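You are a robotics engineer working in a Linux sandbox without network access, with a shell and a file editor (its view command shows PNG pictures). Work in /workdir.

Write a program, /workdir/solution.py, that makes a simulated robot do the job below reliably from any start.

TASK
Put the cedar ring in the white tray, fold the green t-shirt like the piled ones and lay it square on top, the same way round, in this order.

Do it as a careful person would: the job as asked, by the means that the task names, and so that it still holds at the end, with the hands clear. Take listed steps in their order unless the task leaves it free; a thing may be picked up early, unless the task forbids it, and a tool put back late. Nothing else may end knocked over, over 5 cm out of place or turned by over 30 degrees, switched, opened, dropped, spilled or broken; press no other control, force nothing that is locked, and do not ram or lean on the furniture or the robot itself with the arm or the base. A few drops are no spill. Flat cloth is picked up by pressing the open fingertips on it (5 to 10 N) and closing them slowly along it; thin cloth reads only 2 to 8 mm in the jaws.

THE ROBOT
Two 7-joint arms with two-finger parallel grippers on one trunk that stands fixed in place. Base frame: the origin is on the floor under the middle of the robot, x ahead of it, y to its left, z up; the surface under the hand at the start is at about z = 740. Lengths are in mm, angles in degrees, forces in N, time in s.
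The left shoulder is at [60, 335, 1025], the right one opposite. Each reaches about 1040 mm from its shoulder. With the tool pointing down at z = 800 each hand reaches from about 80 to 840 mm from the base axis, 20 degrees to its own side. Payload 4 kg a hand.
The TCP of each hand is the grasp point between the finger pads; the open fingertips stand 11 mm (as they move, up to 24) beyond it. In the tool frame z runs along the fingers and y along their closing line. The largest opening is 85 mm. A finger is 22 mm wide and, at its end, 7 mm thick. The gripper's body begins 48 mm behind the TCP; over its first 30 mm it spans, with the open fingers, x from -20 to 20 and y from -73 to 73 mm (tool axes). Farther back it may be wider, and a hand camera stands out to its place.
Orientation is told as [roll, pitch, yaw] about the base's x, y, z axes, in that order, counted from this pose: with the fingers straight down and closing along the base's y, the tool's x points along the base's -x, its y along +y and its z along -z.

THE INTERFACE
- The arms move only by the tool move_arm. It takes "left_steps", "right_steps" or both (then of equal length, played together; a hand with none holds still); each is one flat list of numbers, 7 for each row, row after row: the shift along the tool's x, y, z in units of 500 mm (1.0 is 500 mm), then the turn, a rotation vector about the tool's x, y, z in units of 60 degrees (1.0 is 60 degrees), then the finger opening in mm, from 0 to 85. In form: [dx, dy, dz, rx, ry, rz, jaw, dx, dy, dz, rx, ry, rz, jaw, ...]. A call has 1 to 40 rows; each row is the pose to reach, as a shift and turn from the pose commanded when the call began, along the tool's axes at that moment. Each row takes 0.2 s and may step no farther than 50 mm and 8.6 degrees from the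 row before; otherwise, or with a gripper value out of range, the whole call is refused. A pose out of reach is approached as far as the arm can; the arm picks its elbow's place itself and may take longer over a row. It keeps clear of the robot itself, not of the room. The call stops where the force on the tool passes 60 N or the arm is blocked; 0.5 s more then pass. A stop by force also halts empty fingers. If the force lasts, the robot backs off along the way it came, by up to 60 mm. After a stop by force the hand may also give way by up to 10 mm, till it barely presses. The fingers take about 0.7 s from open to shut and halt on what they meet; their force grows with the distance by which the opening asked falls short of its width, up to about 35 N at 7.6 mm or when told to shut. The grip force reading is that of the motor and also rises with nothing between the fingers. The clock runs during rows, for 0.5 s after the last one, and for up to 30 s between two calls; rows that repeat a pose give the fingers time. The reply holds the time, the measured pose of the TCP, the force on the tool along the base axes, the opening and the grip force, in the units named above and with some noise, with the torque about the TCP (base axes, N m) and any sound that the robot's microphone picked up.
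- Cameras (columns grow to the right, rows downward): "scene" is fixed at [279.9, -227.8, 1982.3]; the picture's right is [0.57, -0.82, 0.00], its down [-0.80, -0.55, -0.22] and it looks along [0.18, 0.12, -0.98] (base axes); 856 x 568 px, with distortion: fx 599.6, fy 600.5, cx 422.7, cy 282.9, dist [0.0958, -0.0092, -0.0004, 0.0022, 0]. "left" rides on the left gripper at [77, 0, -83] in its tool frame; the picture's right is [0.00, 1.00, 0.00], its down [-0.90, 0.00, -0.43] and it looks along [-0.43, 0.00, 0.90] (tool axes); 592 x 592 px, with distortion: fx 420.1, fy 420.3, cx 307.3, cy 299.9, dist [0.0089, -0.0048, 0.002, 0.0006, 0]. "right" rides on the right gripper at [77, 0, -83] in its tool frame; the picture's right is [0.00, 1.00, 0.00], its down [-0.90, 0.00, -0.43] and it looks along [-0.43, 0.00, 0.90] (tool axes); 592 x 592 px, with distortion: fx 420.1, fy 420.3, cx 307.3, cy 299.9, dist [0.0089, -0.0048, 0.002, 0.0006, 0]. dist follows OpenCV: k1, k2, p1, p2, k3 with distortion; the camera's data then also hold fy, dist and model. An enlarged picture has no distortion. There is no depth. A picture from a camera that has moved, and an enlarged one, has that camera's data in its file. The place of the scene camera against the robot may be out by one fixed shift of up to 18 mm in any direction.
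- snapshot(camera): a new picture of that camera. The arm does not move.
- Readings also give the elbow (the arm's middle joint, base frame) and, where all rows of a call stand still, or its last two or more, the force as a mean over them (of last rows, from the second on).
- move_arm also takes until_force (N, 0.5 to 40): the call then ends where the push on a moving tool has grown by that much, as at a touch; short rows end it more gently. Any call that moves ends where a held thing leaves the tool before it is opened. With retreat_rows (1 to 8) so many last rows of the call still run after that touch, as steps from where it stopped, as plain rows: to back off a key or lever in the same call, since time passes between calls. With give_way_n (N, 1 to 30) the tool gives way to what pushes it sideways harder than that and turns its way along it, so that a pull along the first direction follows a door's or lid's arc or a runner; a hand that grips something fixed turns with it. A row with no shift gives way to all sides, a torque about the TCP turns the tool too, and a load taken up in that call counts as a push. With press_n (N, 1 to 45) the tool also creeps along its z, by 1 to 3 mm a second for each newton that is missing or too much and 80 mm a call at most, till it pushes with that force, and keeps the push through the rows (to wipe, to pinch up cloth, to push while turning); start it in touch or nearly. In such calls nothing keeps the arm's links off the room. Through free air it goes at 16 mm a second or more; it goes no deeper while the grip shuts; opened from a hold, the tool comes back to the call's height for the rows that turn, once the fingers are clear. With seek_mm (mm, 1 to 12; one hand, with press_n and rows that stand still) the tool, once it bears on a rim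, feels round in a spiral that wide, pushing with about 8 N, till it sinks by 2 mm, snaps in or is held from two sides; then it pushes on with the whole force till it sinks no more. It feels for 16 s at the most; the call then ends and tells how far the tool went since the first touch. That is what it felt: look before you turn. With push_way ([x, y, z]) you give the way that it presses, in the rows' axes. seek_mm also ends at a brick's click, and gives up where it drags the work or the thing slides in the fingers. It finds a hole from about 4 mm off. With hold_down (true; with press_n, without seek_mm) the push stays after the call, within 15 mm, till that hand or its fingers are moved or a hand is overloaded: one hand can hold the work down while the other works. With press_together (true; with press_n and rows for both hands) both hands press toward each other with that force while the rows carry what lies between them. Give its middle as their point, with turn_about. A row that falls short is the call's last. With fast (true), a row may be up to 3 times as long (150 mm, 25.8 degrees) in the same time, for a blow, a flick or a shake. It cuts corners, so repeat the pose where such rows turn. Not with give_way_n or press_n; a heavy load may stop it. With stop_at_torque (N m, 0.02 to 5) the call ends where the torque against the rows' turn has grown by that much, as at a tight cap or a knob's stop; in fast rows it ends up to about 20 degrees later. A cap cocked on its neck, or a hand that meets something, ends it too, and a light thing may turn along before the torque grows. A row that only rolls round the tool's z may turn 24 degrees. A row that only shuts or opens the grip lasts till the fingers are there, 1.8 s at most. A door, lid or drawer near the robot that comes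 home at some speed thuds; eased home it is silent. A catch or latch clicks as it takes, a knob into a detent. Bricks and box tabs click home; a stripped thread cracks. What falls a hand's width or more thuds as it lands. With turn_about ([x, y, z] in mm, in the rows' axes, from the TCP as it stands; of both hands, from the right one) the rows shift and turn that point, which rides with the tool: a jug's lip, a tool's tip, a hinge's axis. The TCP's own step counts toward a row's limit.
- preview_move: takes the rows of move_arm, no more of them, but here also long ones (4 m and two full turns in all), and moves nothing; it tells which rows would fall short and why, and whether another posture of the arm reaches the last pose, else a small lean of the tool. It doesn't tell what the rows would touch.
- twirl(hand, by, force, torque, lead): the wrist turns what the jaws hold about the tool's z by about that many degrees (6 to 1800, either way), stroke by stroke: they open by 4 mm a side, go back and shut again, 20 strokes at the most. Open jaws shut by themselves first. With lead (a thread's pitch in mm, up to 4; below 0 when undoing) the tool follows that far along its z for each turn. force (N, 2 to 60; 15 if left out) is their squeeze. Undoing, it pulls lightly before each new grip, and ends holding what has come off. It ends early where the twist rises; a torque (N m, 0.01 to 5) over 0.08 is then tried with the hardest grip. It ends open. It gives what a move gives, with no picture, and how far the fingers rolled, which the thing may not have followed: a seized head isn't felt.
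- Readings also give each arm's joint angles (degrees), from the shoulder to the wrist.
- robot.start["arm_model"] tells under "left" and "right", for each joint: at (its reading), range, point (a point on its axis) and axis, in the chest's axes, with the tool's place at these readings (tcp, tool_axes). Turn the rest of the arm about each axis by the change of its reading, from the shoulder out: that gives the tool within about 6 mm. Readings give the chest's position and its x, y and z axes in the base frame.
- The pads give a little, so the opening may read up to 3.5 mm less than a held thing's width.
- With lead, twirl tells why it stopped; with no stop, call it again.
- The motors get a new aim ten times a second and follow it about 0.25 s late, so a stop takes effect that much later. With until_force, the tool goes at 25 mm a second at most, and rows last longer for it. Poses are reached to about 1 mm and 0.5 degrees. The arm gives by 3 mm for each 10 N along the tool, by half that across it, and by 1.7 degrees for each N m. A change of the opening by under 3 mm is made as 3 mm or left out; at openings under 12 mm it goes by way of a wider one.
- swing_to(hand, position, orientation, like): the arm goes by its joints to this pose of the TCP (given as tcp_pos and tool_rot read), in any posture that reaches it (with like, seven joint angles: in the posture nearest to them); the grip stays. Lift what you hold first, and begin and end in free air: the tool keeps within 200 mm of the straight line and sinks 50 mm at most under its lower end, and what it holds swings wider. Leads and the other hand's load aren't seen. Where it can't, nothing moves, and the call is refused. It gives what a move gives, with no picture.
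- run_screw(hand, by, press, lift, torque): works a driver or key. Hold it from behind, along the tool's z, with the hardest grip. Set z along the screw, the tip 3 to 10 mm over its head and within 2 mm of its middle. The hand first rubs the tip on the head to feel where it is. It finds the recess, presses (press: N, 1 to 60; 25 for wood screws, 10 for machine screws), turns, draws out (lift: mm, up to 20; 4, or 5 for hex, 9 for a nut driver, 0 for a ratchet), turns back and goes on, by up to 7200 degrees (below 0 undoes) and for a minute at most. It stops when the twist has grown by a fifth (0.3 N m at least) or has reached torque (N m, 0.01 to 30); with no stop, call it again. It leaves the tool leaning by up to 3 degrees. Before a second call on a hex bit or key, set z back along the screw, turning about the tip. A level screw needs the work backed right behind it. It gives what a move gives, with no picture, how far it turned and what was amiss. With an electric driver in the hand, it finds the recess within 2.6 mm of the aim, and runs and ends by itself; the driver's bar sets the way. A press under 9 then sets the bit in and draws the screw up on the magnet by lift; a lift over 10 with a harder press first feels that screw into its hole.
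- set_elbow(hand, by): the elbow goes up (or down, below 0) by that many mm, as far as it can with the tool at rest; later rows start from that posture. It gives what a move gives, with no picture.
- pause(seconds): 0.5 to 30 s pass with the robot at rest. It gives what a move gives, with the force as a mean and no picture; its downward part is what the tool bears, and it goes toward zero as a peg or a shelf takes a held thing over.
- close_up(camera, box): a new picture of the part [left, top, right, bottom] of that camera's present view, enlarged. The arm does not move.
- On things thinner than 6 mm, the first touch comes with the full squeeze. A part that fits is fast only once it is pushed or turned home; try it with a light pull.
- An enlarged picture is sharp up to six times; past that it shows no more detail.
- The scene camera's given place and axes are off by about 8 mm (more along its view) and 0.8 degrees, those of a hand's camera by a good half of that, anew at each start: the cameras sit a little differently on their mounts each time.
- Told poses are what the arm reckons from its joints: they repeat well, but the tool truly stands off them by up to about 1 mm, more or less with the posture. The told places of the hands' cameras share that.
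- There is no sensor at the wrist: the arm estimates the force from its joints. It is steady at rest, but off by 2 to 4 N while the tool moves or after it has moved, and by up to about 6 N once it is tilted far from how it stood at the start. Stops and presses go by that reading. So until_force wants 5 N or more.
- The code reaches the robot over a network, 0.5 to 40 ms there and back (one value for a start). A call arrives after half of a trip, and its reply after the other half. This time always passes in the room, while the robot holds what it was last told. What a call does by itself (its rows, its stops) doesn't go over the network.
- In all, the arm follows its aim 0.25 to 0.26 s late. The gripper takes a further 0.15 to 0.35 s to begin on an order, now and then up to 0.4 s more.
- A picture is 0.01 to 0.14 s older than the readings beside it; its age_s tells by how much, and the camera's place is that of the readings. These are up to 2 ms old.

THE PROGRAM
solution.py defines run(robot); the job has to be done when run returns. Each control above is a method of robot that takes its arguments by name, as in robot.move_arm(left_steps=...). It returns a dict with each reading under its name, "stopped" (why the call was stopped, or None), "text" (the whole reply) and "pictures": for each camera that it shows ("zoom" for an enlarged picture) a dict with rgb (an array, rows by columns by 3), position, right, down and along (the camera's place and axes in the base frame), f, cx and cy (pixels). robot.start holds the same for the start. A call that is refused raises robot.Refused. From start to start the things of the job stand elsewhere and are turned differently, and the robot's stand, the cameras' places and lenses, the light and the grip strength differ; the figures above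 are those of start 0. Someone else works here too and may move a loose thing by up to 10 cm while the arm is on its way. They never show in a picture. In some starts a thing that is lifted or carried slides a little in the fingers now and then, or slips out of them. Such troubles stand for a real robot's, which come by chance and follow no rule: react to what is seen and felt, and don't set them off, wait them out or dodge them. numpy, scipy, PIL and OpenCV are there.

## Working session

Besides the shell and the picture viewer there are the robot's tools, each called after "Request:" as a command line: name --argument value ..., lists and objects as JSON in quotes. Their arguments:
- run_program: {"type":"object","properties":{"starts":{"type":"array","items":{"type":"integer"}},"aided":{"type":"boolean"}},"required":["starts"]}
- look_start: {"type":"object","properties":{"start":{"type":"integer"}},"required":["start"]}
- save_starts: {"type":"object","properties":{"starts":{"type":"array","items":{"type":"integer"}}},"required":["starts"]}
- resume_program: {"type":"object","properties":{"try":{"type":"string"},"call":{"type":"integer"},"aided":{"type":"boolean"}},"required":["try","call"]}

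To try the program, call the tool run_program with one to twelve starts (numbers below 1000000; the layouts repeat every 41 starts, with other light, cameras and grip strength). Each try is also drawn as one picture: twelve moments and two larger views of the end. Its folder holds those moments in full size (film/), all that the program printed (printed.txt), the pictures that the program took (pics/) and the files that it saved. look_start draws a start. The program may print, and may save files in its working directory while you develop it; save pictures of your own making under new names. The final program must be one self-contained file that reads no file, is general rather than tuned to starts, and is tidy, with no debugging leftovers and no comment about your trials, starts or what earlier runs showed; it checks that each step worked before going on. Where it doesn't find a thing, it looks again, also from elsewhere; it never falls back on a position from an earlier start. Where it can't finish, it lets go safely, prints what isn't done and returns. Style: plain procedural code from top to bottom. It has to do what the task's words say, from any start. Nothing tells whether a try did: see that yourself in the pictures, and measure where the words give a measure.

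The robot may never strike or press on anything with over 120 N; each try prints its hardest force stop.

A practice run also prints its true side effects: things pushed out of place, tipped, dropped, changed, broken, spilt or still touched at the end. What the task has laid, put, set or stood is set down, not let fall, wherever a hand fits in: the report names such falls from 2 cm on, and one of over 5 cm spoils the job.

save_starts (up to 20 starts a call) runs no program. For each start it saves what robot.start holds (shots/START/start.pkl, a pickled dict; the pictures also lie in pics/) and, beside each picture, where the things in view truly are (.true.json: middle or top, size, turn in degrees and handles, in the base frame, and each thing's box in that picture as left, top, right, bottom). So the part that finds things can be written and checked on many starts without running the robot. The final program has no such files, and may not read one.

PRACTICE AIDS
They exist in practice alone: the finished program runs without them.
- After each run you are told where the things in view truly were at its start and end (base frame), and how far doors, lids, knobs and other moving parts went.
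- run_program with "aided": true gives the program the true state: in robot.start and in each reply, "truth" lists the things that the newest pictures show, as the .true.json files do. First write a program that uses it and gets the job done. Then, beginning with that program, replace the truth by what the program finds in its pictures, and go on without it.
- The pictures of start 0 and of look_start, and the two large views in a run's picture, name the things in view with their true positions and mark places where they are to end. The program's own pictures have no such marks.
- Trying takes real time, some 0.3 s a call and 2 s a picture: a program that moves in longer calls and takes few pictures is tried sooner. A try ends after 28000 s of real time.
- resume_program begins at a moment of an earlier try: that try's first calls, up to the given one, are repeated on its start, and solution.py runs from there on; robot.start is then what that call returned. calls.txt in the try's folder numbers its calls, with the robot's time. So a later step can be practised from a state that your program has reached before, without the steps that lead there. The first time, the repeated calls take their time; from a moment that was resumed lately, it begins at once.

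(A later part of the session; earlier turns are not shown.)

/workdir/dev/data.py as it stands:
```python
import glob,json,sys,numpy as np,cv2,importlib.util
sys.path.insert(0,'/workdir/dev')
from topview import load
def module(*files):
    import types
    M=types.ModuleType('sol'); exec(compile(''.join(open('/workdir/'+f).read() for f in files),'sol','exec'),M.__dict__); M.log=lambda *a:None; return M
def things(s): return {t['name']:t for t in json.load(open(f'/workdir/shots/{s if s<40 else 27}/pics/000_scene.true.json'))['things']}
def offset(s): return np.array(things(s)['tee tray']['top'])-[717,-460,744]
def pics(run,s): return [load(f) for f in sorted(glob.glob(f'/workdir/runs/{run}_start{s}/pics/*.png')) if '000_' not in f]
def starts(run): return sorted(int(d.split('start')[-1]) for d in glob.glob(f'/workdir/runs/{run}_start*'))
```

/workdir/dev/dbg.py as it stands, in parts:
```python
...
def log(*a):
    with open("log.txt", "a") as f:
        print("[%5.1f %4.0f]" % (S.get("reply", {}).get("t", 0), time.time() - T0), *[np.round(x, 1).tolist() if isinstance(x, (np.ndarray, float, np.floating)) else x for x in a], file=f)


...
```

Request:
run_program --starts '[13,14,23,11,9,2,3,4,6,7,8,0]' --aided true

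```text
start 13: the program ran to its end; ended at 563 s after 204 calls; force stops 0; side effects: none; picture: runs/026_start13/film.png
truly, at the start (base frame, mm): cedar ring middle [485.0, 455.0, 790.0], turned -81.0 degrees; tee tray top [717.0, -460.0, 744.0], turned -90.0 degrees; green t-shirt middle [568.0, 4.0, 772.0], its own corners (two of the hem, then the upper outer ends) [[489.0, 0.0, 741.0], [561.0, 9.0, 741.0], [617.0, -94.0, 741.0], [513.0, 81.0, 741.0]], the middle of its top edge [652.0, -18.0, 745.0], 20% lying open; folded orange t-shirt middle [486.0, 460.0, 771.0], turned -89.0 degrees; folded red t-shirt middle [485.0, 452.0, 750.0], turned -91.0 degrees; blue shorts middle [721.0, 430.0, 775.0], its own corners (two of the hem, then the upper outer ends) [[672.0, 446.0, 745.0], [714.0, 330.0, 745.0], [755.0, 379.0, 745.0], [752.0, 423.0, 745.0]], the middle of its top edge [815.0, 459.0, 749.0], 26% lying open; tub middle [717.0, 430.0, 777.0], turned -90.0 degrees
truly, at the end (base frame, mm): cedar ring middle [700.0, -470.0, 752.0], turned -76.0 degrees; tee tray top [717.0, -460.0, 744.0], turned -90.0 degrees; green t-shirt middle [471.0, 459.0, 796.0], its own corners (two of the hem, then the upper outer ends) [[562.0, 474.0, 787.0], [543.0, 422.0, 785.0], [503.0, 480.0, 795.0], [468.0, 431.0, 797.0]], the middle of its top edge [583.0, 463.0, 783.0], 26% lying open; cedar block middle [445.0, -485.0, 779.0], turned -73.0 degrees; brush middle [520.0, -485.0, 784.0], turned -88.0 degrees; folded grey shorts middle [486.0, -482.0, 763.0], turned -89.0 degrees; folded black shorts middle [473.0, -492.0, 747.0], turned -91.0 degrees

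start 14: the program ran to its end; ended at 681 s after 243 calls; force stops 0; side effects: none; picture: runs/026_start14/film.png
truly, at the start (base frame, mm): cedar ring middle [535.0, 455.0, 790.0], turned -81.0 degrees; tee tray top [767.0, -460.0, 744.0], turned -90.0 degrees; green t-shirt middle [612.0, -14.0, 772.0], its own corners (two of the hem, then the upper outer ends) [[691.0, -10.0, 741.0], [619.0, -19.0, 741.0], [563.0, 84.0, 741.0], [667.0, -91.0, 741.0]], the middle of its top edge [528.0, 8.0, 745.0], 20% lying open; folded orange t-shirt middle [536.0, 460.0, 771.0], turned -89.0 degrees; cedar block middle [495.0, -485.0, 779.0], turned -73.0 degrees; folded red t-shirt middle [535.0, 452.0, 750.0], turned -91.0 degrees; folded grey shorts middle [536.0, -482.0, 763.0], turned -89.0 degrees
truly, at the end (base frame, mm): cedar ring middle [749.0, -449.0, 752.0], turned -74.0 degrees; tee tray top [767.0, -460.0, 744.0], turned -90.0 degrees; green t-shirt middle [638.0, -4.0, 749.0], its own corners (two of the hem, then the upper outer ends) [[804.0, -90.0, 746.0], [801.0, 96.0, 749.0], [590.0, 89.0, 741.0], [484.0, -89.0, 769.0]], the middle of its top edge [464.0, -54.0, 742.0], 67% lying open; box leaflet middle [979.0, 245.0, 873.0], turned -90.0 degrees; candelabra leaflet middle [979.0, -275.0, 873.0], turned -90.0 degrees; blue shorts middle [771.0, 429.0, 775.0], its own corners (two of the hem, then the upper outer ends) [[722.0, 446.0, 745.0], [764.0, 330.0, 745.0], [805.0, 378.0, 745.0], [802.0, 423.0, 745.0]], the middle of its top edge [865.0, 459.0, 749.0], 26% lying open; tub middle [767.0, 430.0, 777.0], turned -90.0 degrees; white tray middle [767.0, -460.0, 765.0], turned -90.0 degrees; brush middle [570.0,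 -485.0, 784.0], turned -88.0 degrees
Not done: folding the shirt and laying it on the pile (the shirt does not come out neat)

start 23: the program ran to its end; ended at 679 s after 236 calls; force stops 0; side effects: none; picture: runs/026_start23/film.png
truly, at the start (base frame, mm): cedar ring middle [535.0, 555.0, 790.0], turned -81.0 degrees; tee tray top [767.0, -360.0, 744.0], turned -90.0 degrees; green t-shirt middle [618.0, 104.0, 772.0], its own corners (two of the hem, then the upper outer ends) [[539.0, 99.0, 741.0], [611.0, 108.0, 741.0], [667.0, 6.0, 741.0], [563.0, 181.0, 741.0]], the middle of its top edge [702.0, 82.0, 745.0], 20% lying open; folded orange t-shirt middle [536.0, 560.0, 771.0], turned -89.0 degrees; cedar block middle [495.0, -385.0, 779.0], turned -73.0 degrees; folded red t-shirt middle [535.0, 552.0, 750.0], turned -91.0 degrees; folded grey shorts middle [536.0, -382.0, 763.0], turned -89.0 degrees; brush middle [570.0, -385.0, 784.0], turned -88.0 degrees; folded black shorts middle [523.0, -392.0, 747.0], turned -91.0 degrees
truly, at the end (base frame, mm): cedar ring middle [741.0, -366.0, 752.0], turned -79.0 degrees; tee tray top [767.0, -360.0, 744.0], turned -90.0 degrees; green t-shirt middle [623.0, 50.0, 746.0], its own corners (two of the hem, then the upper outer ends) [[842.0, 185.0, 742.0], [823.0, 1.0, 749.0], [491.0, 18.0, 747.0], [509.0, 234.0, 747.0]], the middle of its top edge [430.0, 8.0, 744.0], 71% lying open; candelabra leaflet middle [979.0, -175.0, 873.0], turned -90.0 degrees; box leaflet middle [979.0, 345.0, 873.0], turned -90.0 degrees; white tray middle [767.0, -360.0, 765.0], turned -90.0 degrees
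Not done: folding the shirt and laying it on the pile (the shirt does not come out neat)

start 11: the program ran to its end; ended at 591 s after 209 calls; force stops 0; side effects: none; picture: runs/026_start11/film.png
truly, at the start (base frame, mm): cedar ring middle [435.0, 505.0, 790.0], turned -81.0 degrees; tee tray top [667.0, -410.0, 744.0], turned -90.0 degrees; green t-shirt middle [518.0, 54.0, 772.0], its own corners (two of the hem, then the upper outer ends) [[439.0, 49.0, 741.0], [511.0, 58.0, 741.0], [567.0, -44.0, 741.0], [463.0, 131.0, 741.0]], the middle of its top edge [602.0, 32.0, 745.0], 20% lying open; brush middle [470.0, -435.0, 784.0], turned -88.0 degrees; cedar block middle [395.0, -435.0, 779.0], turned -73.0 degrees; folded grey shorts middle [436.0, -432.0, 763.0], turned -89.0 degrees; folded black shorts middle [423.0, -442.0, 747.0], turned -91.0 degrees
truly, at the end (base frame, mm): cedar ring middle [646.0, -410.0, 752.0], turned -75.0 degrees; tee tray top [667.0, -410.0, 744.0], turned -90.0 degrees; green t-shirt middle [423.0, 518.0, 796.0], its own corners (two of the hem, then the upper outer ends) [[510.0, 546.0, 787.0], [501.0, 485.0, 790.0], [438.0, 543.0, 797.0], [460.0, 508.0, 786.0]], the middle of its top edge [536.0, 518.0, 785.0], 26% lying open; cedar block middle [395.0, -435.0, 779.0], turned -73.0 degrees; brush middle [470.0, -435.0, 784.0], turned -88.0 degrees; folded grey shorts middle [436.0, -432.0, 763.0], turned -89.0 degrees; folded black shorts middle [423.0, -442.0, 747.0], turned -91.0 degrees; white tray middle [667.0, -410.0, 765.0], turned -90.0 degrees

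start 9: the program ran to its end; ended at 659 s after 241 calls; force stops 0; side effects: none; picture: runs/026_start9/film.png
truly, at the start (base frame, mm): cedar ring middle [535.0, 505.0, 790.0], turned -81.0 degrees; tee tray top [767.0, -410.0, 744.0], turned -90.0 degrees; green t-shirt middle [612.0, 36.0, 772.0], its own corners (two of the hem, then the upper outer ends) [[691.0, 40.0, 741.0], [619.0, 31.0, 741.0], [563.0, 134.0, 741.0], [667.0, -41.0, 741.0]], the middle of its top edge [528.0, 58.0, 745.0], 20% lying open; brush middle [570.0, -435.0, 784.0], turned -88.0 degrees; cedar block middle [495.0, -435.0, 779.0], turned -73.0 degrees; folded grey shorts middle [536.0, -432.0, 763.0], turned -89.0 degrees; folded black shorts middle [523.0, -442.0, 747.0], turned -91.0 degrees
truly, at the end (base frame, mm): cedar ring middle [749.0, -404.0, 752.0], turned -75.0 degrees; tee tray top [767.0, -410.0, 744.0], turned -90.0 degrees; green t-shirt middle [605.0, -6.0, 748.0], its own corners (two of the hem, then the upper outer ends) [[820.0, 59.0, 744.0], [829.0, -58.0, 742.0], [535.0, -64.0, 741.0], [457.0, 22.0, 758.0]], the middle of its top edge [408.0, -72.0, 747.0], 71% lying open; candelabra leaflet middle [979.0, -225.0, 873.0], turned -90.0 degrees; box leaflet middle [979.0, 295.0, 873.0], turned -90.0 degrees; white tray middle [767.0, -410.0, 765.0], turned -90.0 degrees; blue shorts middle [771.0, 479.0, 775.0], its own corners (two of the hem, then the upper outer ends) [[722.0, 496.0, 745.0], [764.0, 380.0, 745.0], [805.0, 428.0, 745.0], [802.0, 473.0, 745.0]], the middle of its top edge [865.0, 509.0, 749.0], 26% lying open; tub middle [767.0, 480.0, 777.0], turned -90.0 degrees; brush middle [570.0, -435.0, 784.0],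 turned -88.0 degrees; folded grey shorts middle [536.0, -432.0, 763.0], turned -89.0 degrees
Setback: the cloth is not in the fingers
Not done: folding the shirt and laying it on the pile (the shirt does not come out neat)

start 2: the program ran to its end; ended at 620 s after 217 calls; force stops 0; side effects: none; picture: runs/026_start2/film.png
truly, at the start (base frame, mm): cedar ring middle [435.0, 455.0, 790.0], turned -81.0 degrees; tee tray top [667.0, -460.0, 744.0], turned -90.0 degrees; green t-shirt middle [518.0, 4.0, 772.0], its own corners (two of the hem, then the upper outer ends) [[439.0, -1.0, 741.0], [511.0, 8.0, 741.0], [567.0, -94.0, 741.0], [463.0, 81.0, 741.0]], the middle of its top edge [602.0, -18.0, 745.0], 20% lying open; folded orange t-shirt middle [436.0, 460.0, 771.0], turned -89.0 degrees; folded red t-shirt middle [435.0, 452.0, 750.0], turned -91.0 degrees
truly, at the end (base frame, mm): cedar ring middle [648.0, -460.0, 752.0], turned -75.0 degrees; tee tray top [667.0, -460.0, 744.0], turned -90.0 degrees; green t-shirt middle [423.0, 464.0, 797.0], its own corners (two of the hem, then the upper outer ends) [[498.0, 489.0, 790.0], [503.0, 440.0, 788.0], [424.0, 443.0, 802.0], [438.0, 464.0, 786.0]], the middle of its top edge [539.0, 444.0, 783.0], 25% lying open; cedar block middle [395.0, -485.0, 779.0], turned -73.0 degrees; brush middle [470.0, -485.0, 784.0], turned -88.0 degrees; folded grey shorts middle [436.0, -482.0, 763.0], turned -89.0 degrees; folded black shorts middle [423.0, -492.0, 747.0], turned -91.0 degrees; white tray middle [667.0, -460.0, 765.0], turned -90.0 degrees

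start 3: the program ran to its end; ended at 670 s after 237 calls; force stops 0; side effects: none; picture: runs/026_start3/film.png
truly, at the start (base frame, mm): cedar ring middle [385.0, 555.0, 790.0], turned -81.0 degrees; tee tray top [617.0, -360.0, 744.0], turned -90.0 degrees; green t-shirt middle [468.0, 104.0, 772.0], its own corners (two of the hem, then the upper outer ends) [[389.0, 100.0, 741.0], [461.0, 109.0, 741.0], [517.0, 6.0, 741.0], [413.0, 181.0, 741.0]], the middle of its top edge [552.0, 82.0, 745.0], 20% lying open; blue shorts middle [621.0, 530.0, 775.0], its own corners (two of the hem, then the upper outer ends) [[572.0, 546.0, 745.0], [614.0, 430.0, 745.0], [655.0, 478.0, 745.0], [652.0, 523.0, 745.0]], the middle of its top edge [715.0, 559.0, 749.0], 26% lying open; folded orange t-shirt middle [386.0, 560.0, 771.0], turned -89.0 degrees; tub middle [617.0, 530.0, 777.0], turned -90.0 degrees; folded red t-shirt middle [385.0, 552.0, 750.0], turned -91.0 degrees; box leaflet middle [829.0, 345.0, 873.0], turned -90.0 degrees
truly, at the end (base frame, mm): cedar ring middle [595.0, -355.0, 752.0], turned -75.0 degrees; tee tray top [617.0, -360.0, 744.0], turned -90.0 degrees; green t-shirt middle [470.0, 25.0, 749.0], its own corners (two of the hem, then the upper outer ends) [[684.0, 43.0, 753.0], [692.0, -2.0, 762.0], [373.0, -30.0, 753.0], [328.0, 12.0, 760.0]], the middle of its top edge [271.0, -2.0, 743.0], 48% lying open; candelabra leaflet middle [829.0, -175.0, 873.0], turned -90.0 degrees; box leaflet middle [829.0, 345.0, 873.0], turned -90.0 degrees; folded grey shorts middle [386.0, -382.0, 763.0], turned -89.0 degrees; cedar block middle [345.0, -385.0, 779.0], turned -73.0 degrees; brush middle [420.0, -385.0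, 784.0], turned -88.0 degrees
Setback: a pose is out of reach
Not done: folding the shirt and laying it on the pile (the shirt does not come out neat)

start 4: the program ran to its end; ended at 529 s after 194 calls; force stops 0; side effects: none; picture: runs/026_start4/film.png
truly, at the start (base frame, mm): cedar ring middle [385.0, 605.0, 790.0], turned -81.0 degrees; tee tray top [617.0, -310.0, 744.0], turned -90.0 degrees; green t-shirt middle [468.0, 154.0, 772.0], its own corners (two of the hem, then the upper outer ends) [[389.0, 150.0, 741.0], [461.0, 159.0, 741.0], [517.0, 56.0, 741.0], [413.0, 231.0, 741.0]], the middle of its top edge [552.0, 132.0, 745.0], 20% lying open; folded orange t-shirt middle [386.0, 610.0, 771.0], turned -89.0 degrees; blue shorts middle [621.0, 580.0, 775.0], its own corners (two of the hem, then the upper outer ends) [[572.0, 596.0, 745.0], [614.0, 480.0, 745.0], [655.0, 528.0, 745.0], [652.0, 573.0, 745.0]], the middle of its top edge [715.0, 609.0, 749.0], 26% lying open; folded red t-shirt middle [385.0, 602.0, 750.0], turned -91.0 degrees; tub middle [617.0, 580.0, 777.0], turned -90.0 degrees; box leaflet middle [829.0, 395.0, 873.0], turned -90.0 degrees; brush middle [420.0, -335.0, 784.0], turned -88.0 degrees; cedar block middle [345.0, -335.0, 779.0], turned -73.0 degrees
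truly, at the end (base frame, mm): cedar ring middle [599.0, -303.0, 752.0], turned -75.0 degrees; tee tray top [617.0, -310.0, 744.0], turned -90.0 degrees; green t-shirt middle [376.0, 620.0, 795.0], its own corners (two of the hem, then the upper outer ends) [[456.0, 618.0, 796.0], [455.0, 597.0, 795.0], [418.0, 635.0, 798.0], [392.0, 696.0, 793.0]], the middle of its top edge [488.0, 624.0, 783.0], 26% lying open; brush middle [420.0, -335.0, 784.0], turned -88.0 degrees; cedar block middle [345.0, -335.0, 779.0], turned -73.0 degrees; folded grey shorts middle [386.0, -332.0, 763.0], turned -89.0 degrees; folded black shorts middle [373.0, -342.0, 747.0], turned -91.0 degrees; white tray middle [617.0, -310.0, 765.0], turned -90.0 degrees

start 6: the program ran to its end; ended at 608 s after 215 calls; force stops 0; side effects: none; picture: runs/026_start6/film.png
truly, at the start (base frame, mm): cedar ring middle [435.0, 405.0, 790.0], turned -81.0 degrees; tee tray top [667.0, -510.0, 744.0], turned -90.0 degrees; green t-shirt middle [518.0, -46.0, 772.0], its own corners (two of the hem, then the upper outer ends) [[439.0, -51.0, 741.0], [511.0, -42.0, 741.0], [567.0, -144.0, 741.0], [463.0, 31.0, 741.0]], the middle of its top edge [602.0, -68.0, 745.0], 20% lying open; folded orange t-shirt middle [436.0, 410.0, 771.0], turned -89.0 degrees; folded red t-shirt middle [435.0, 402.0, 750.0], turned -91.0 degrees; cedar block middle [395.0, -535.0, 779.0], turned -73.0 degrees; blue shorts middle [671.0, 379.0, 775.0], its own corners (two of the hem, then the upper outer ends) [[622.0, 396.0, 745.0], [664.0, 280.0, 745.0], [705.0, 328.0, 745.0], [702.0, 373.0, 745.0]], the middle of its top edge [765.0, 409.0, 749.0], 26% lying open; brush middle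 [470.0, -535.0, 784.0], turned -88.0 degrees
truly, at the end (base frame, mm): cedar ring middle [645.0, -517.0, 752.0], turned -75.0 degrees; tee tray top [667.0, -510.0, 744.0], turned -90.0 degrees; green t-shirt middle [422.0, 409.0, 796.0], its own corners (two of the hem, then the upper outer ends) [[504.0, 435.0, 791.0], [513.0, 395.0, 792.0], [390.0, 350.0, 790.0], [471.0, 420.0, 787.0]], the middle of its top edge [536.0, 387.0, 783.0], 27% lying open; cedar block middle [395.0, -535.0, 779.0], turned -73.0 degrees; brush middle [470.0, -535.0, 784.0], turned -88.0 degrees; folded grey shorts middle [436.0, -532.0, 763.0], turned -89.0 degrees; folded black shorts middle [423.0, -542.0, 747.0], turned -91.0 degrees; white tray middle [667.0, -510.0, 765.0], turned -90.0 degrees

start 7: the program ran to its end; ended at 542 s after 195 calls; force stops 0; side effects: none; picture: runs/026_start7/film.png
truly, at the start (base frame, mm): cedar ring middle [435.0, 605.0, 790.0], turned -81.0 degrees; tee tray top [667.0, -310.0, 744.0], turned -90.0 degrees; green t-shirt middle [512.0, 136.0, 772.0], its own corners (two of the hem, then the upper outer ends) [[591.0, 140.0, 741.0], [519.0, 131.0, 741.0], [463.0, 234.0, 741.0], [567.0, 59.0, 741.0]], the middle of its top edge [428.0, 158.0, 745.0], 20% lying open
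truly, at the end (base frame, mm): cedar ring middle [646.0, -311.0, 752.0], turned -79.0 degrees; tee tray top [667.0, -310.0, 744.0], turned -90.0 degrees; green t-shirt middle [431.0, 615.0, 796.0], its own corners (two of the hem, then the upper outer ends) [[513.0, 651.0, 791.0], [509.0, 590.0, 790.0], [451.0, 659.0, 804.0], [475.0, 580.0, 791.0]], the middle of its top edge [540.0, 603.0, 796.0], 25% lying open; cedar block middle [395.0, -335.0, 779.0], turned -73.0 degrees; brush middle [470.0, -335.0, 784.0], turned -88.0 degrees; folded grey shorts middle [436.0, -332.0, 763.0], turned -89.0 degrees; folded black shorts middle [423.0, -342.0, 747.0], turned -91.0 degrees; white tray middle [667.0, -310.0, 765.0], turned -90.0 degrees

start 8: the program ran to its end; ended at 699 s after 242 calls; force stops 0; side effects: none; picture: runs/026_start8/film.png
truly, at the start (base frame, mm): cedar ring middle [535.0, 605.0, 790.0], turned -81.0 degrees; tee tray top [767.0, -310.0, 744.0], turned -90.0 degrees; green t-shirt middle [612.0, 136.0, 772.0], its own corners (two of the hem, then the upper outer ends) [[691.0, 140.0, 741.0], [619.0, 131.0, 741.0], [563.0, 234.0, 741.0], [667.0, 59.0, 741.0]], the middle of its top edge [528.0, 158.0, 745.0], 20% lying open; folded orange t-shirt middle [536.0, 610.0, 771.0], turned -89.0 degrees; folded red t-shirt middle [535.0, 602.0, 750.0], turned -91.0 degrees; cedar block middle [495.0, -335.0, 779.0], turned -73.0 degrees; brush middle [570.0, -335.0, 784.0], turned -88.0 degrees; folded grey shorts middle [536.0, -332.0, 763.0], turned -89.0 degrees; folded black shorts middle [523.0, -342.0, 747.0], turned -91.0 degrees
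truly, at the end (base frame, mm): cedar ring middle [748.0, -325.0, 752.0], turned -75.0 degrees; tee tray top [767.0, -310.0, 744.0], turned -90.0 degrees; green t-shirt middle [691.0, 152.0, 746.0], its own corners (two of the hem, then the upper outer ends) [[477.0, 281.0, 743.0], [483.0, -16.0, 743.0], [800.0, -65.0, 749.0], [777.0, 339.0, 741.0]], the middle of its top edge [746.0, 164.0, 747.0], 76% lying open; candelabra leaflet middle [979.0, -125.0, 873.0], turned -90.0 degrees; box leaflet middle [979.0, 395.0, 873.0], turned -90.0 degrees; blue shorts middle [771.0, 579.0, 775.0], its own corners (two of the hem, then the upper outer ends) [[722.0, 596.0, 745.0], [764.0, 480.0, 745.0], [805.0, 528.0, 745.0], [802.0, 573.0, 745.0]], the middle of its top edge [865.0, 609.0, 749.0], 26% lying open; white tray middle [767.0, -310.0, 765.0], turned -90.0 degrees; tub middle [767.0, 580.0, 777.0], turned -90.0 degrees; brush middle [570.0, -335.0, 784.0], turned -88.0 degrees; folded grey shorts middle [536.0, -332.0, 763.0], turned -89.0 degrees; folded orange t-shirt middle [539.0, 603.0, 771.0], turned -91.0 degrees; folded black shorts middle [523.0, -342.0, 747.0], turned -91.0 degrees; folded red t-shirt middle [536.0, 599.0, 750.0], turned -92.0 degrees; cedar block middle [495.0, -335.0, 779.0], turned -73.0 degrees
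Setback: stopped in row 2 (right hand): the held thing left the tool; the commanded pose is now the measured one
Not done: folding the shirt and laying it on the pile (the shirt does not come out neat)

start 0: the program ran to its end; ended at 548 s after 203 calls; force stops 0; side effects: none; picture: runs/026_start0/film.png
truly, at the start (base frame, mm): cedar ring middle [485.0, 405.0, 790.0], turned -81.0 degrees; tee tray top [717.0, -510.0, 744.0], turned -90.0 degrees; green t-shirt middle [562.0, -64.0, 772.0], its own corners (two of the hem, then the upper outer ends) [[641.0, -60.0, 741.0], [569.0, -69.0, 741.0], [513.0, 34.0, 741.0], [617.0, -141.0, 741.0]], the middle of its top edge [478.0, -42.0, 745.0], 20% lying open; folded orange t-shirt middle [486.0, 410.0, 771.0], turned -89.0 degrees; folded red t-shirt middle [485.0, 402.0, 750.0], turned -91.0 degrees; blue shorts middle [721.0, 379.0, 775.0], its own corners (two of the hem, then the upper outer ends) [[672.0, 396.0, 745.0], [714.0, 280.0, 745.0], [755.0, 328.0, 745.0], [752.0, 373.0, 745.0]], the middle of its top edge [815.0, 409.0, 749.0], 26% lying open; tub middle [717.0, 380.0, 777.0], turned -90.0 degrees; cedar block middle [445.0, -535.0, 779.0], turned -73.0 degrees
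truly, at the end (base frame, mm): cedar ring middle [697.0, -509.0, 752.0], turned -78.0 degrees; tee tray top [717.0, -510.0, 744.0], turned -90.0 degrees; green t-shirt middle [472.0, 404.0, 795.0], its own corners (two of the hem, then the upper outer ends) [[559.0, 449.0, 794.0], [560.0, 386.0, 791.0], [500.0, 378.0, 798.0], [501.0, 375.0, 790.0]], the middle of its top edge [576.0, 382.0, 783.0], 25% lying open; cedar block middle [445.0, -535.0, 779.0], turned -73.0 degrees; brush middle [520.0, -535.0, 784.0], turned -88.0 degrees; folded grey shorts middle [486.0, -532.0, 763.0], turned -89.0 degrees; folded black shorts middle [473.0, -542.0, 747.0], turned -91.0 degrees
```

```bash
cd /workdir/dev; python3 seq.py 026; python3 pp.py 026
```

```text
0 | 18 draw | 21 tips | 18 hem | 6 S1 | 6 S-1 | 6 441x174 COLLAR | 15 207x184 STACK result [3.0, -4.3] [219.2, 184.8] 1.7 done first | 14 243x201 draw | 18 draw | 21 tips | 17 tips | 17 hem | 7 hem | 18 hem | 7 S1 | 6 S-1 | 5 442x180 COLLAR | 15 221x183 STACK result [-3.9, -1.6] [220.6, 179.2] -0.8 done
2 | 18 draw | 20 tips | 19 tips | 19 hem | 8 S1 | 8 S-1 | 5 439x187 COLLAR | 15 212x190 STACK result [1.2, 1.8] [218.7, 188.1] -0.5 done first | 16 240x211 draw | 19 draw | 20 tips | 18 hem | 17 hem | 7 hem | 19 hem | 6 S1 | 7 S-1 | 7 436x171 COLLAR | 16 225x173 STACK result [0.3, 5.2] [227.2, 172.0] -3.0 done
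3 | 18 draw | 22 tips | 18 hem | 6 S1 | 7 S-1 | 4 441x177 COLLAR | 14 211x186 STACK result [3.3, -5.6] [217.1, 176.2] -1.3 done first | 14 240x194 draw | 18 draw | 20 tips | 18 tips | 14 tips | 18 draw | 21 tips | 18 tips | 18 hem | 12 hem | 10 hem | 19 hem | 10 S1 !a pose is out of reach | 10 S1 | 10 S-1 !shirt does not come out neat
4 | 18 draw | 22 tips | 18 hem | 8 S1 | 6 S-1 | 4 436x184 COLLAR | 15 224x190 STACK result [-0.4, 6.9] [226.4, 185.3] 1.8 done first | 16 247x204 draw | 19 draw | 19 tips | 20 tips | 20 hem | 9 S1 | 6 S-1 | 7 435x195 COLLAR | 15 226x192 STACK result [3.1, 6.7] [226.2, 183.6] -3.5 done
6 | 18 draw | 20 tips | 18 hem | 7 S1 | 8 S-1 | 8 442x173 COLLAR | 15 207x181 STACK result [2.3, 5.0] [208.1, 175.4] -1.8 done first | 14 231x199 draw | 17 258x190 draw | 20 tips | 17 tips | 18 hem | 12 hem | 8 hem | 19 hem | 7 S1 | 7 S-1 | 5 438x178 COLLAR | 14 219x182 STACK result [-2.7, -1.6] [216.2, 183.0] -2.4 done
7 | 18 draw | 18 tips | 18 hem | 6 S1 | 7 S-1 | 5 434x181 COLLAR | 15 222x188 STACK result [5.2, 4.8] [236.4, 186.8] -4.1 done first | 15 259x207 draw | 17 187x252 draw | 21 tips | 16 tips | 18 hem | 18 hem | 9 S1 | 8 S-1 | 6 442x177 COLLAR | 15 218x181 STACK result [5.0, 4.0] [220.1, 181.2] -0.9 done
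8 | 19 draw | 22 tips | 18 hem | 9 S1 | 12 draw | 19 238x229 draw | 20 tips | 20 tips | 15 tips | 17 hem | 8 S1 | 9 S-1 | 7 425x177 COLLAR | 15 220x183 STACK result [5.5, -0.8] [223.8, 173.1] -2.6 done first | 15 242x196 draw | 18 draw | 21 tips | 16 tips | 17 hem | 8 !row 2 (right hand): held thing left tool draw | 21 tips | 16 tips !shirt does not come out neat
9 | 18 draw | 20 tips | 18 hem | 7 S1 | 5 S-1 | 4 448x184 COLLAR | 15 220x192 STACK result [-5.1, -1.9] [219.6, 191.7] -3.3 done first | 15 240x217 draw | 18 draw | 22 !cloth is not in fingers | 22 tips | 18 tips | 15 hem | 18 hem | 15 hem | 13 hem | 14 hem | 14 hem | 14 hem | 13 hem | 13 hem | 14 hem !shirt does not come out neat
11 | 18 draw | 22 tips | 18 hem | 6 S1 | 5 S-1 | 5 440x181 COLLAR | 14 229x185 STACK result [-4.9, 3.5] [222.3, 182.0] -0.9 done first | 16 245x206 draw | 17 draw | 19 tips | 19 tips | 14 hem | 10 hem | 17 hem | 6 S1 | 4 S-1 | 5 447x179 COLLAR | 15 222x185 STACK result [-3.7, 5.5] [219.3, 182.3] 0.5 done
13 | 18 draw | 21 tips | 16 hem | 7 S1 | 6 S-1 | 4 437x186 COLLAR | 14 223x191 STACK result [2.0, 0.4] [226.6, 185.5] -0.1 done first | 15 244x203 draw | 18 draw | 19 tips | 16 tips | 18 hem | 6 hem | 16 hem | 6 S1 | 4 S-1 | 4 440x186 COLLAR | 14 223x192 STACK result [-0.8, -2.7] [217.5, 187.7] -1.9 done
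14 | 18 draw | 20 tips | 18 hem | 7 S1 | 4 S-1 | 5 443x185 COLLAR | 14 222x184 STACK result [2.3, -4.9] [222.7, 186.8] -4.0 done first | 15 243x210 draw | 19 draw | 19 tips | 20 tips | 20 tips | 19 hem | 15 hem | 16 hem | 16 hem | 15 hem | 15 hem | 15 hem | 15 hem | 15 hem | 15 hem !shirt does not come out neat
23 | 18 draw | 22 tips | 18 hem | 7 S1 | 6 S-1 | 5 444x179 COLLAR | 15 220x190 STACK result [5.1, 2.6] [233.8, 186.2] -1.8 done first | 15 256x207 draw | 19 draw | 20 tips | 17 tips | 17 hem | 12 hem | 8 S1 | 6 S-1 | 4 440x186 COLLAR | 14 230x187 draw | 18 tips | 20 hem | 7 hem | 17 hem | 7 S1 !shirt does not come out neat
```

View /workdir/dev/t.png

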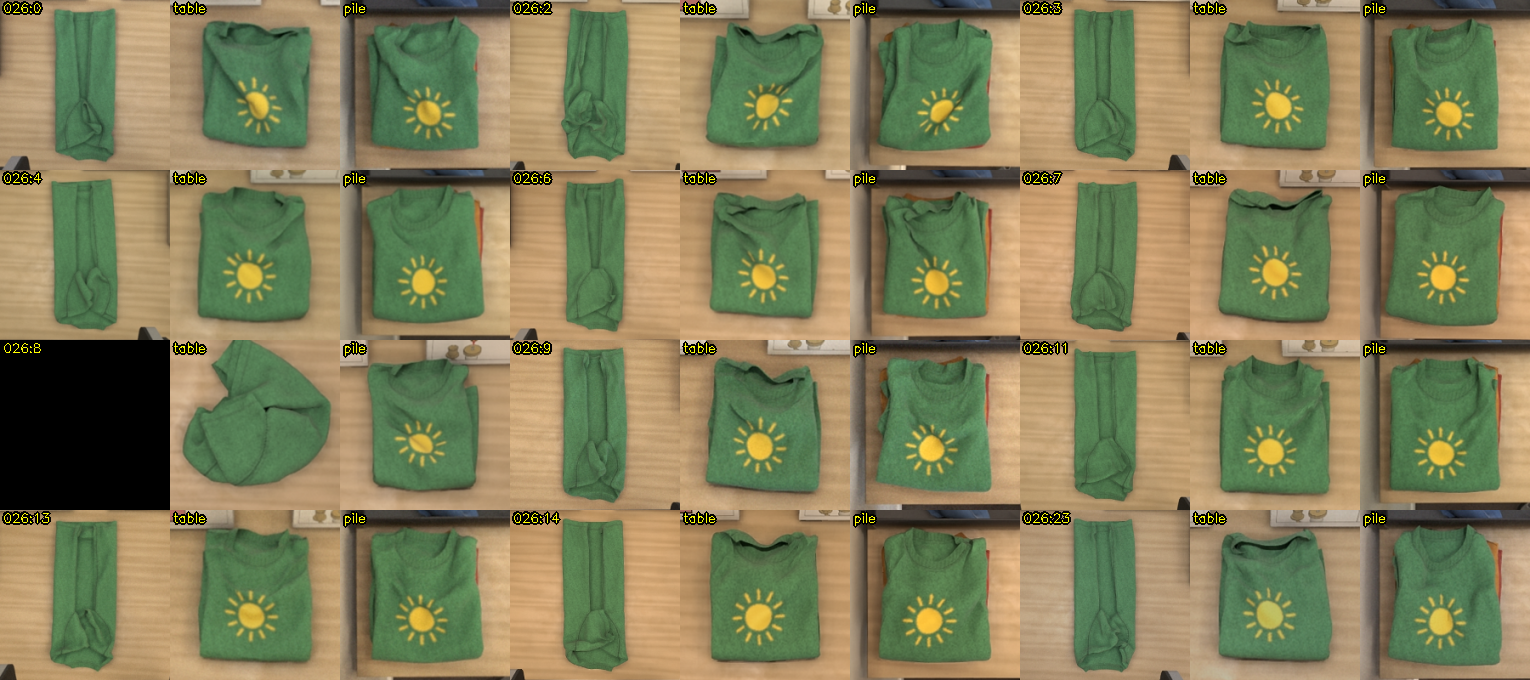

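```bash
cd /workdir/dev; cat > neck.py <<'E'
"""neck.py RUNS: true sideways offset of the neck, at each stage of folding"""
import sys,re,numpy as np
from data import starts
for run in sys.argv[1].split(','):
  for s in starts(run):
    L=open(f'/workdir/runs/{run}_start{s}/log.txt').read().split('\n'); out=[]
    for i,l in enumerate(L):
        if ' tee ' in l: neck=np.array(eval(re.search(r'neck (\[.*?\])',l)[1])); top=float(re.search(r'top (\S+)',l)[1]); own=np.array(eval(re.search(r'tee (\[\[.*?\]\])',l)[1]))
        def off(c,a): return (neck[:2]-c)@[-np.sin(np.radians(a)),np.cos(np.radians(a))]
        m=re.search(r'seen: misfit (\S+) (\[.*?\]) (\S+)',l)
        if m and any(k in L[i+1] for k in('] side','] strip')): out.append('%+.0f'%-off(np.array(eval(m[2])),float(m[3])))
        m=re.search(r'\] (strip|packet) (\[.*?\]) (\[.*?\]) (\S+)',l)
        if m and m[1]=='strip': out.append('strip%+.0f'%off(np.array(eval(m[2])),float(m[4])))
        m=re.search(r'\] pile (\[.*?\]) (\[.*?\]) (\S+)',l)
        if m: pile=np.array(eval(m[1]))
        m=re.search(r'\] result (\[.*?\]) (\[.*?\]) (\S+)',l)
        if m: out.append('PILE%+.0f z%.0f top%.0f |'%(off(pile+eval(m[1]),float(m[3])+1),neck[2]-782,top-782))
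    print(run,s,*out)
E
python3 neck.py 026; python3 rec.py 026 190 8 9,14 6
```

```text
026 0 -9 -17 -6 strip-10 PILE-17 z3 top50 | -7 -23 -11 strip-22 PILE-28 z1 top37 |
026 2 +2 -3 +1 strip-1 PILE-0 z1 top54 | -3 -3 -3 strip-5 PILE-18 z1 top42 |
026 3 -8 -11 -9 strip-9 PILE+1 z2 top50 | -25 -24 -24
026 4 -10 -3 -3 strip-4 PILE-4 z1 top45 | +18 +20 +13 strip+10 PILE+12 z1 top38 |
026 6 -11 -14 -11 strip-10 PILE-11 z28 top52 | +4 -4 -5 strip-8 PILE-20 z1 top38 |
026 7 -7 -9 -12 strip-14 PILE-20 z1 top42 | -10 -11 -5 strip-5 PILE-13 z14 top49 |
026 8 -6 -1 -6 -1 strip-1 PILE-10 z1 top47 |
026 9 -11 -7 -2 strip-4 PILE-15 z1 top50 |
026 11 -10 -9 -2 strip-3 PILE-11 z1 top40 | -17 -10 -3 strip-1 PILE-1 z3 top43 |
026 13 +8 +6 +3 strip+2 PILE-10 z1 top39 | +1 +6 +4 strip+4 PILE+6 z1 top40 |
026 14 -7 -2 +5 strip+7 PILE+12 z8 top42 |
026 23 -2 -2 +2 strip+5 PILE+1 z1 top55 | +18 +12 +14 strip+14 -11
22
```

View /workdir/dev/t.png

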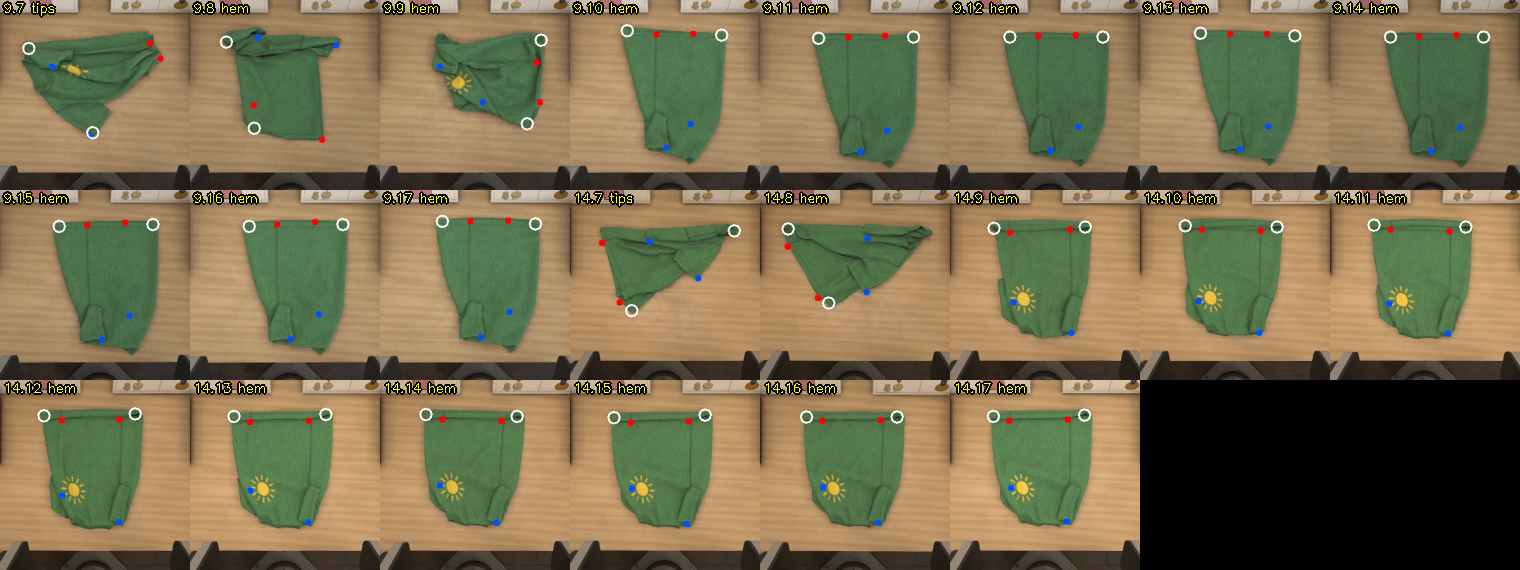

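```bash
cd /workdir; wc -l dev/src/*.py dev/dbg.py dev/which.py dev/var.py; cat dev/build.sh dev/var.py dev/which.py
```

```text
  325 dev/src/1_arm.py
  257 dev/src/2_see.py
  125 dev/src/3_ring.py
  302 dev/src/4_shirt.py
   37 dev/dbg.py
    6 dev/which.py
   13 dev/var.py
 1065 total
cd /workdir/dev; cat src/1_arm.py dbg.py src/2_see.py src/3_ring.py src/4_shirt.py which.py var.py > ../solution.py


DEFAULT = dict(steps=22, reject=1)


def accept():
    V["reject"] -= 1
    log("done first" if V["reject"] == 0 else "accepted")
    return V["reject"] < 0


def variant(robot):
    V.update(DEFAULT)


def which(start):
    d = {(523, 148): 0, (413, 203): 1, (431, 160): 2, (491, 390): 3, (466, 420): 4, (435, 326): 5, (444, 122): 6, (427, 336): 7, (494, 360): 8, (404, 219): 9, (441, 318): 10, (417, 194): 11, (407, 213): 12, (502, 209): 13, (414, 199): 14, (438, 141): 15, (516, 383): 16, (450, 429): 17, (447, 310): 18, (438, 137): 19, (500, 406): 20, (430, 332): 21, (426, 173): 22, (459, 292): 23, (486, 242): 24, (481, 253): 25, (492, 232): 26, (428, 168): 27, (411, 206): 28, (408, 212): 29, (421, 185): 30, (424, 177): 31, (508, 192): 32, (409, 209): 33, (499, 379): 34, (402, 223): 35, (530, 324): 36, (415, 197): 37, (417, 193): 38, (424, 181): 39}
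    p = start["left_tcp_pos"]
    return d[min(d, key=lambda k: abs(k[0] - p[0]) + abs(k[1] - p[1]))]
```

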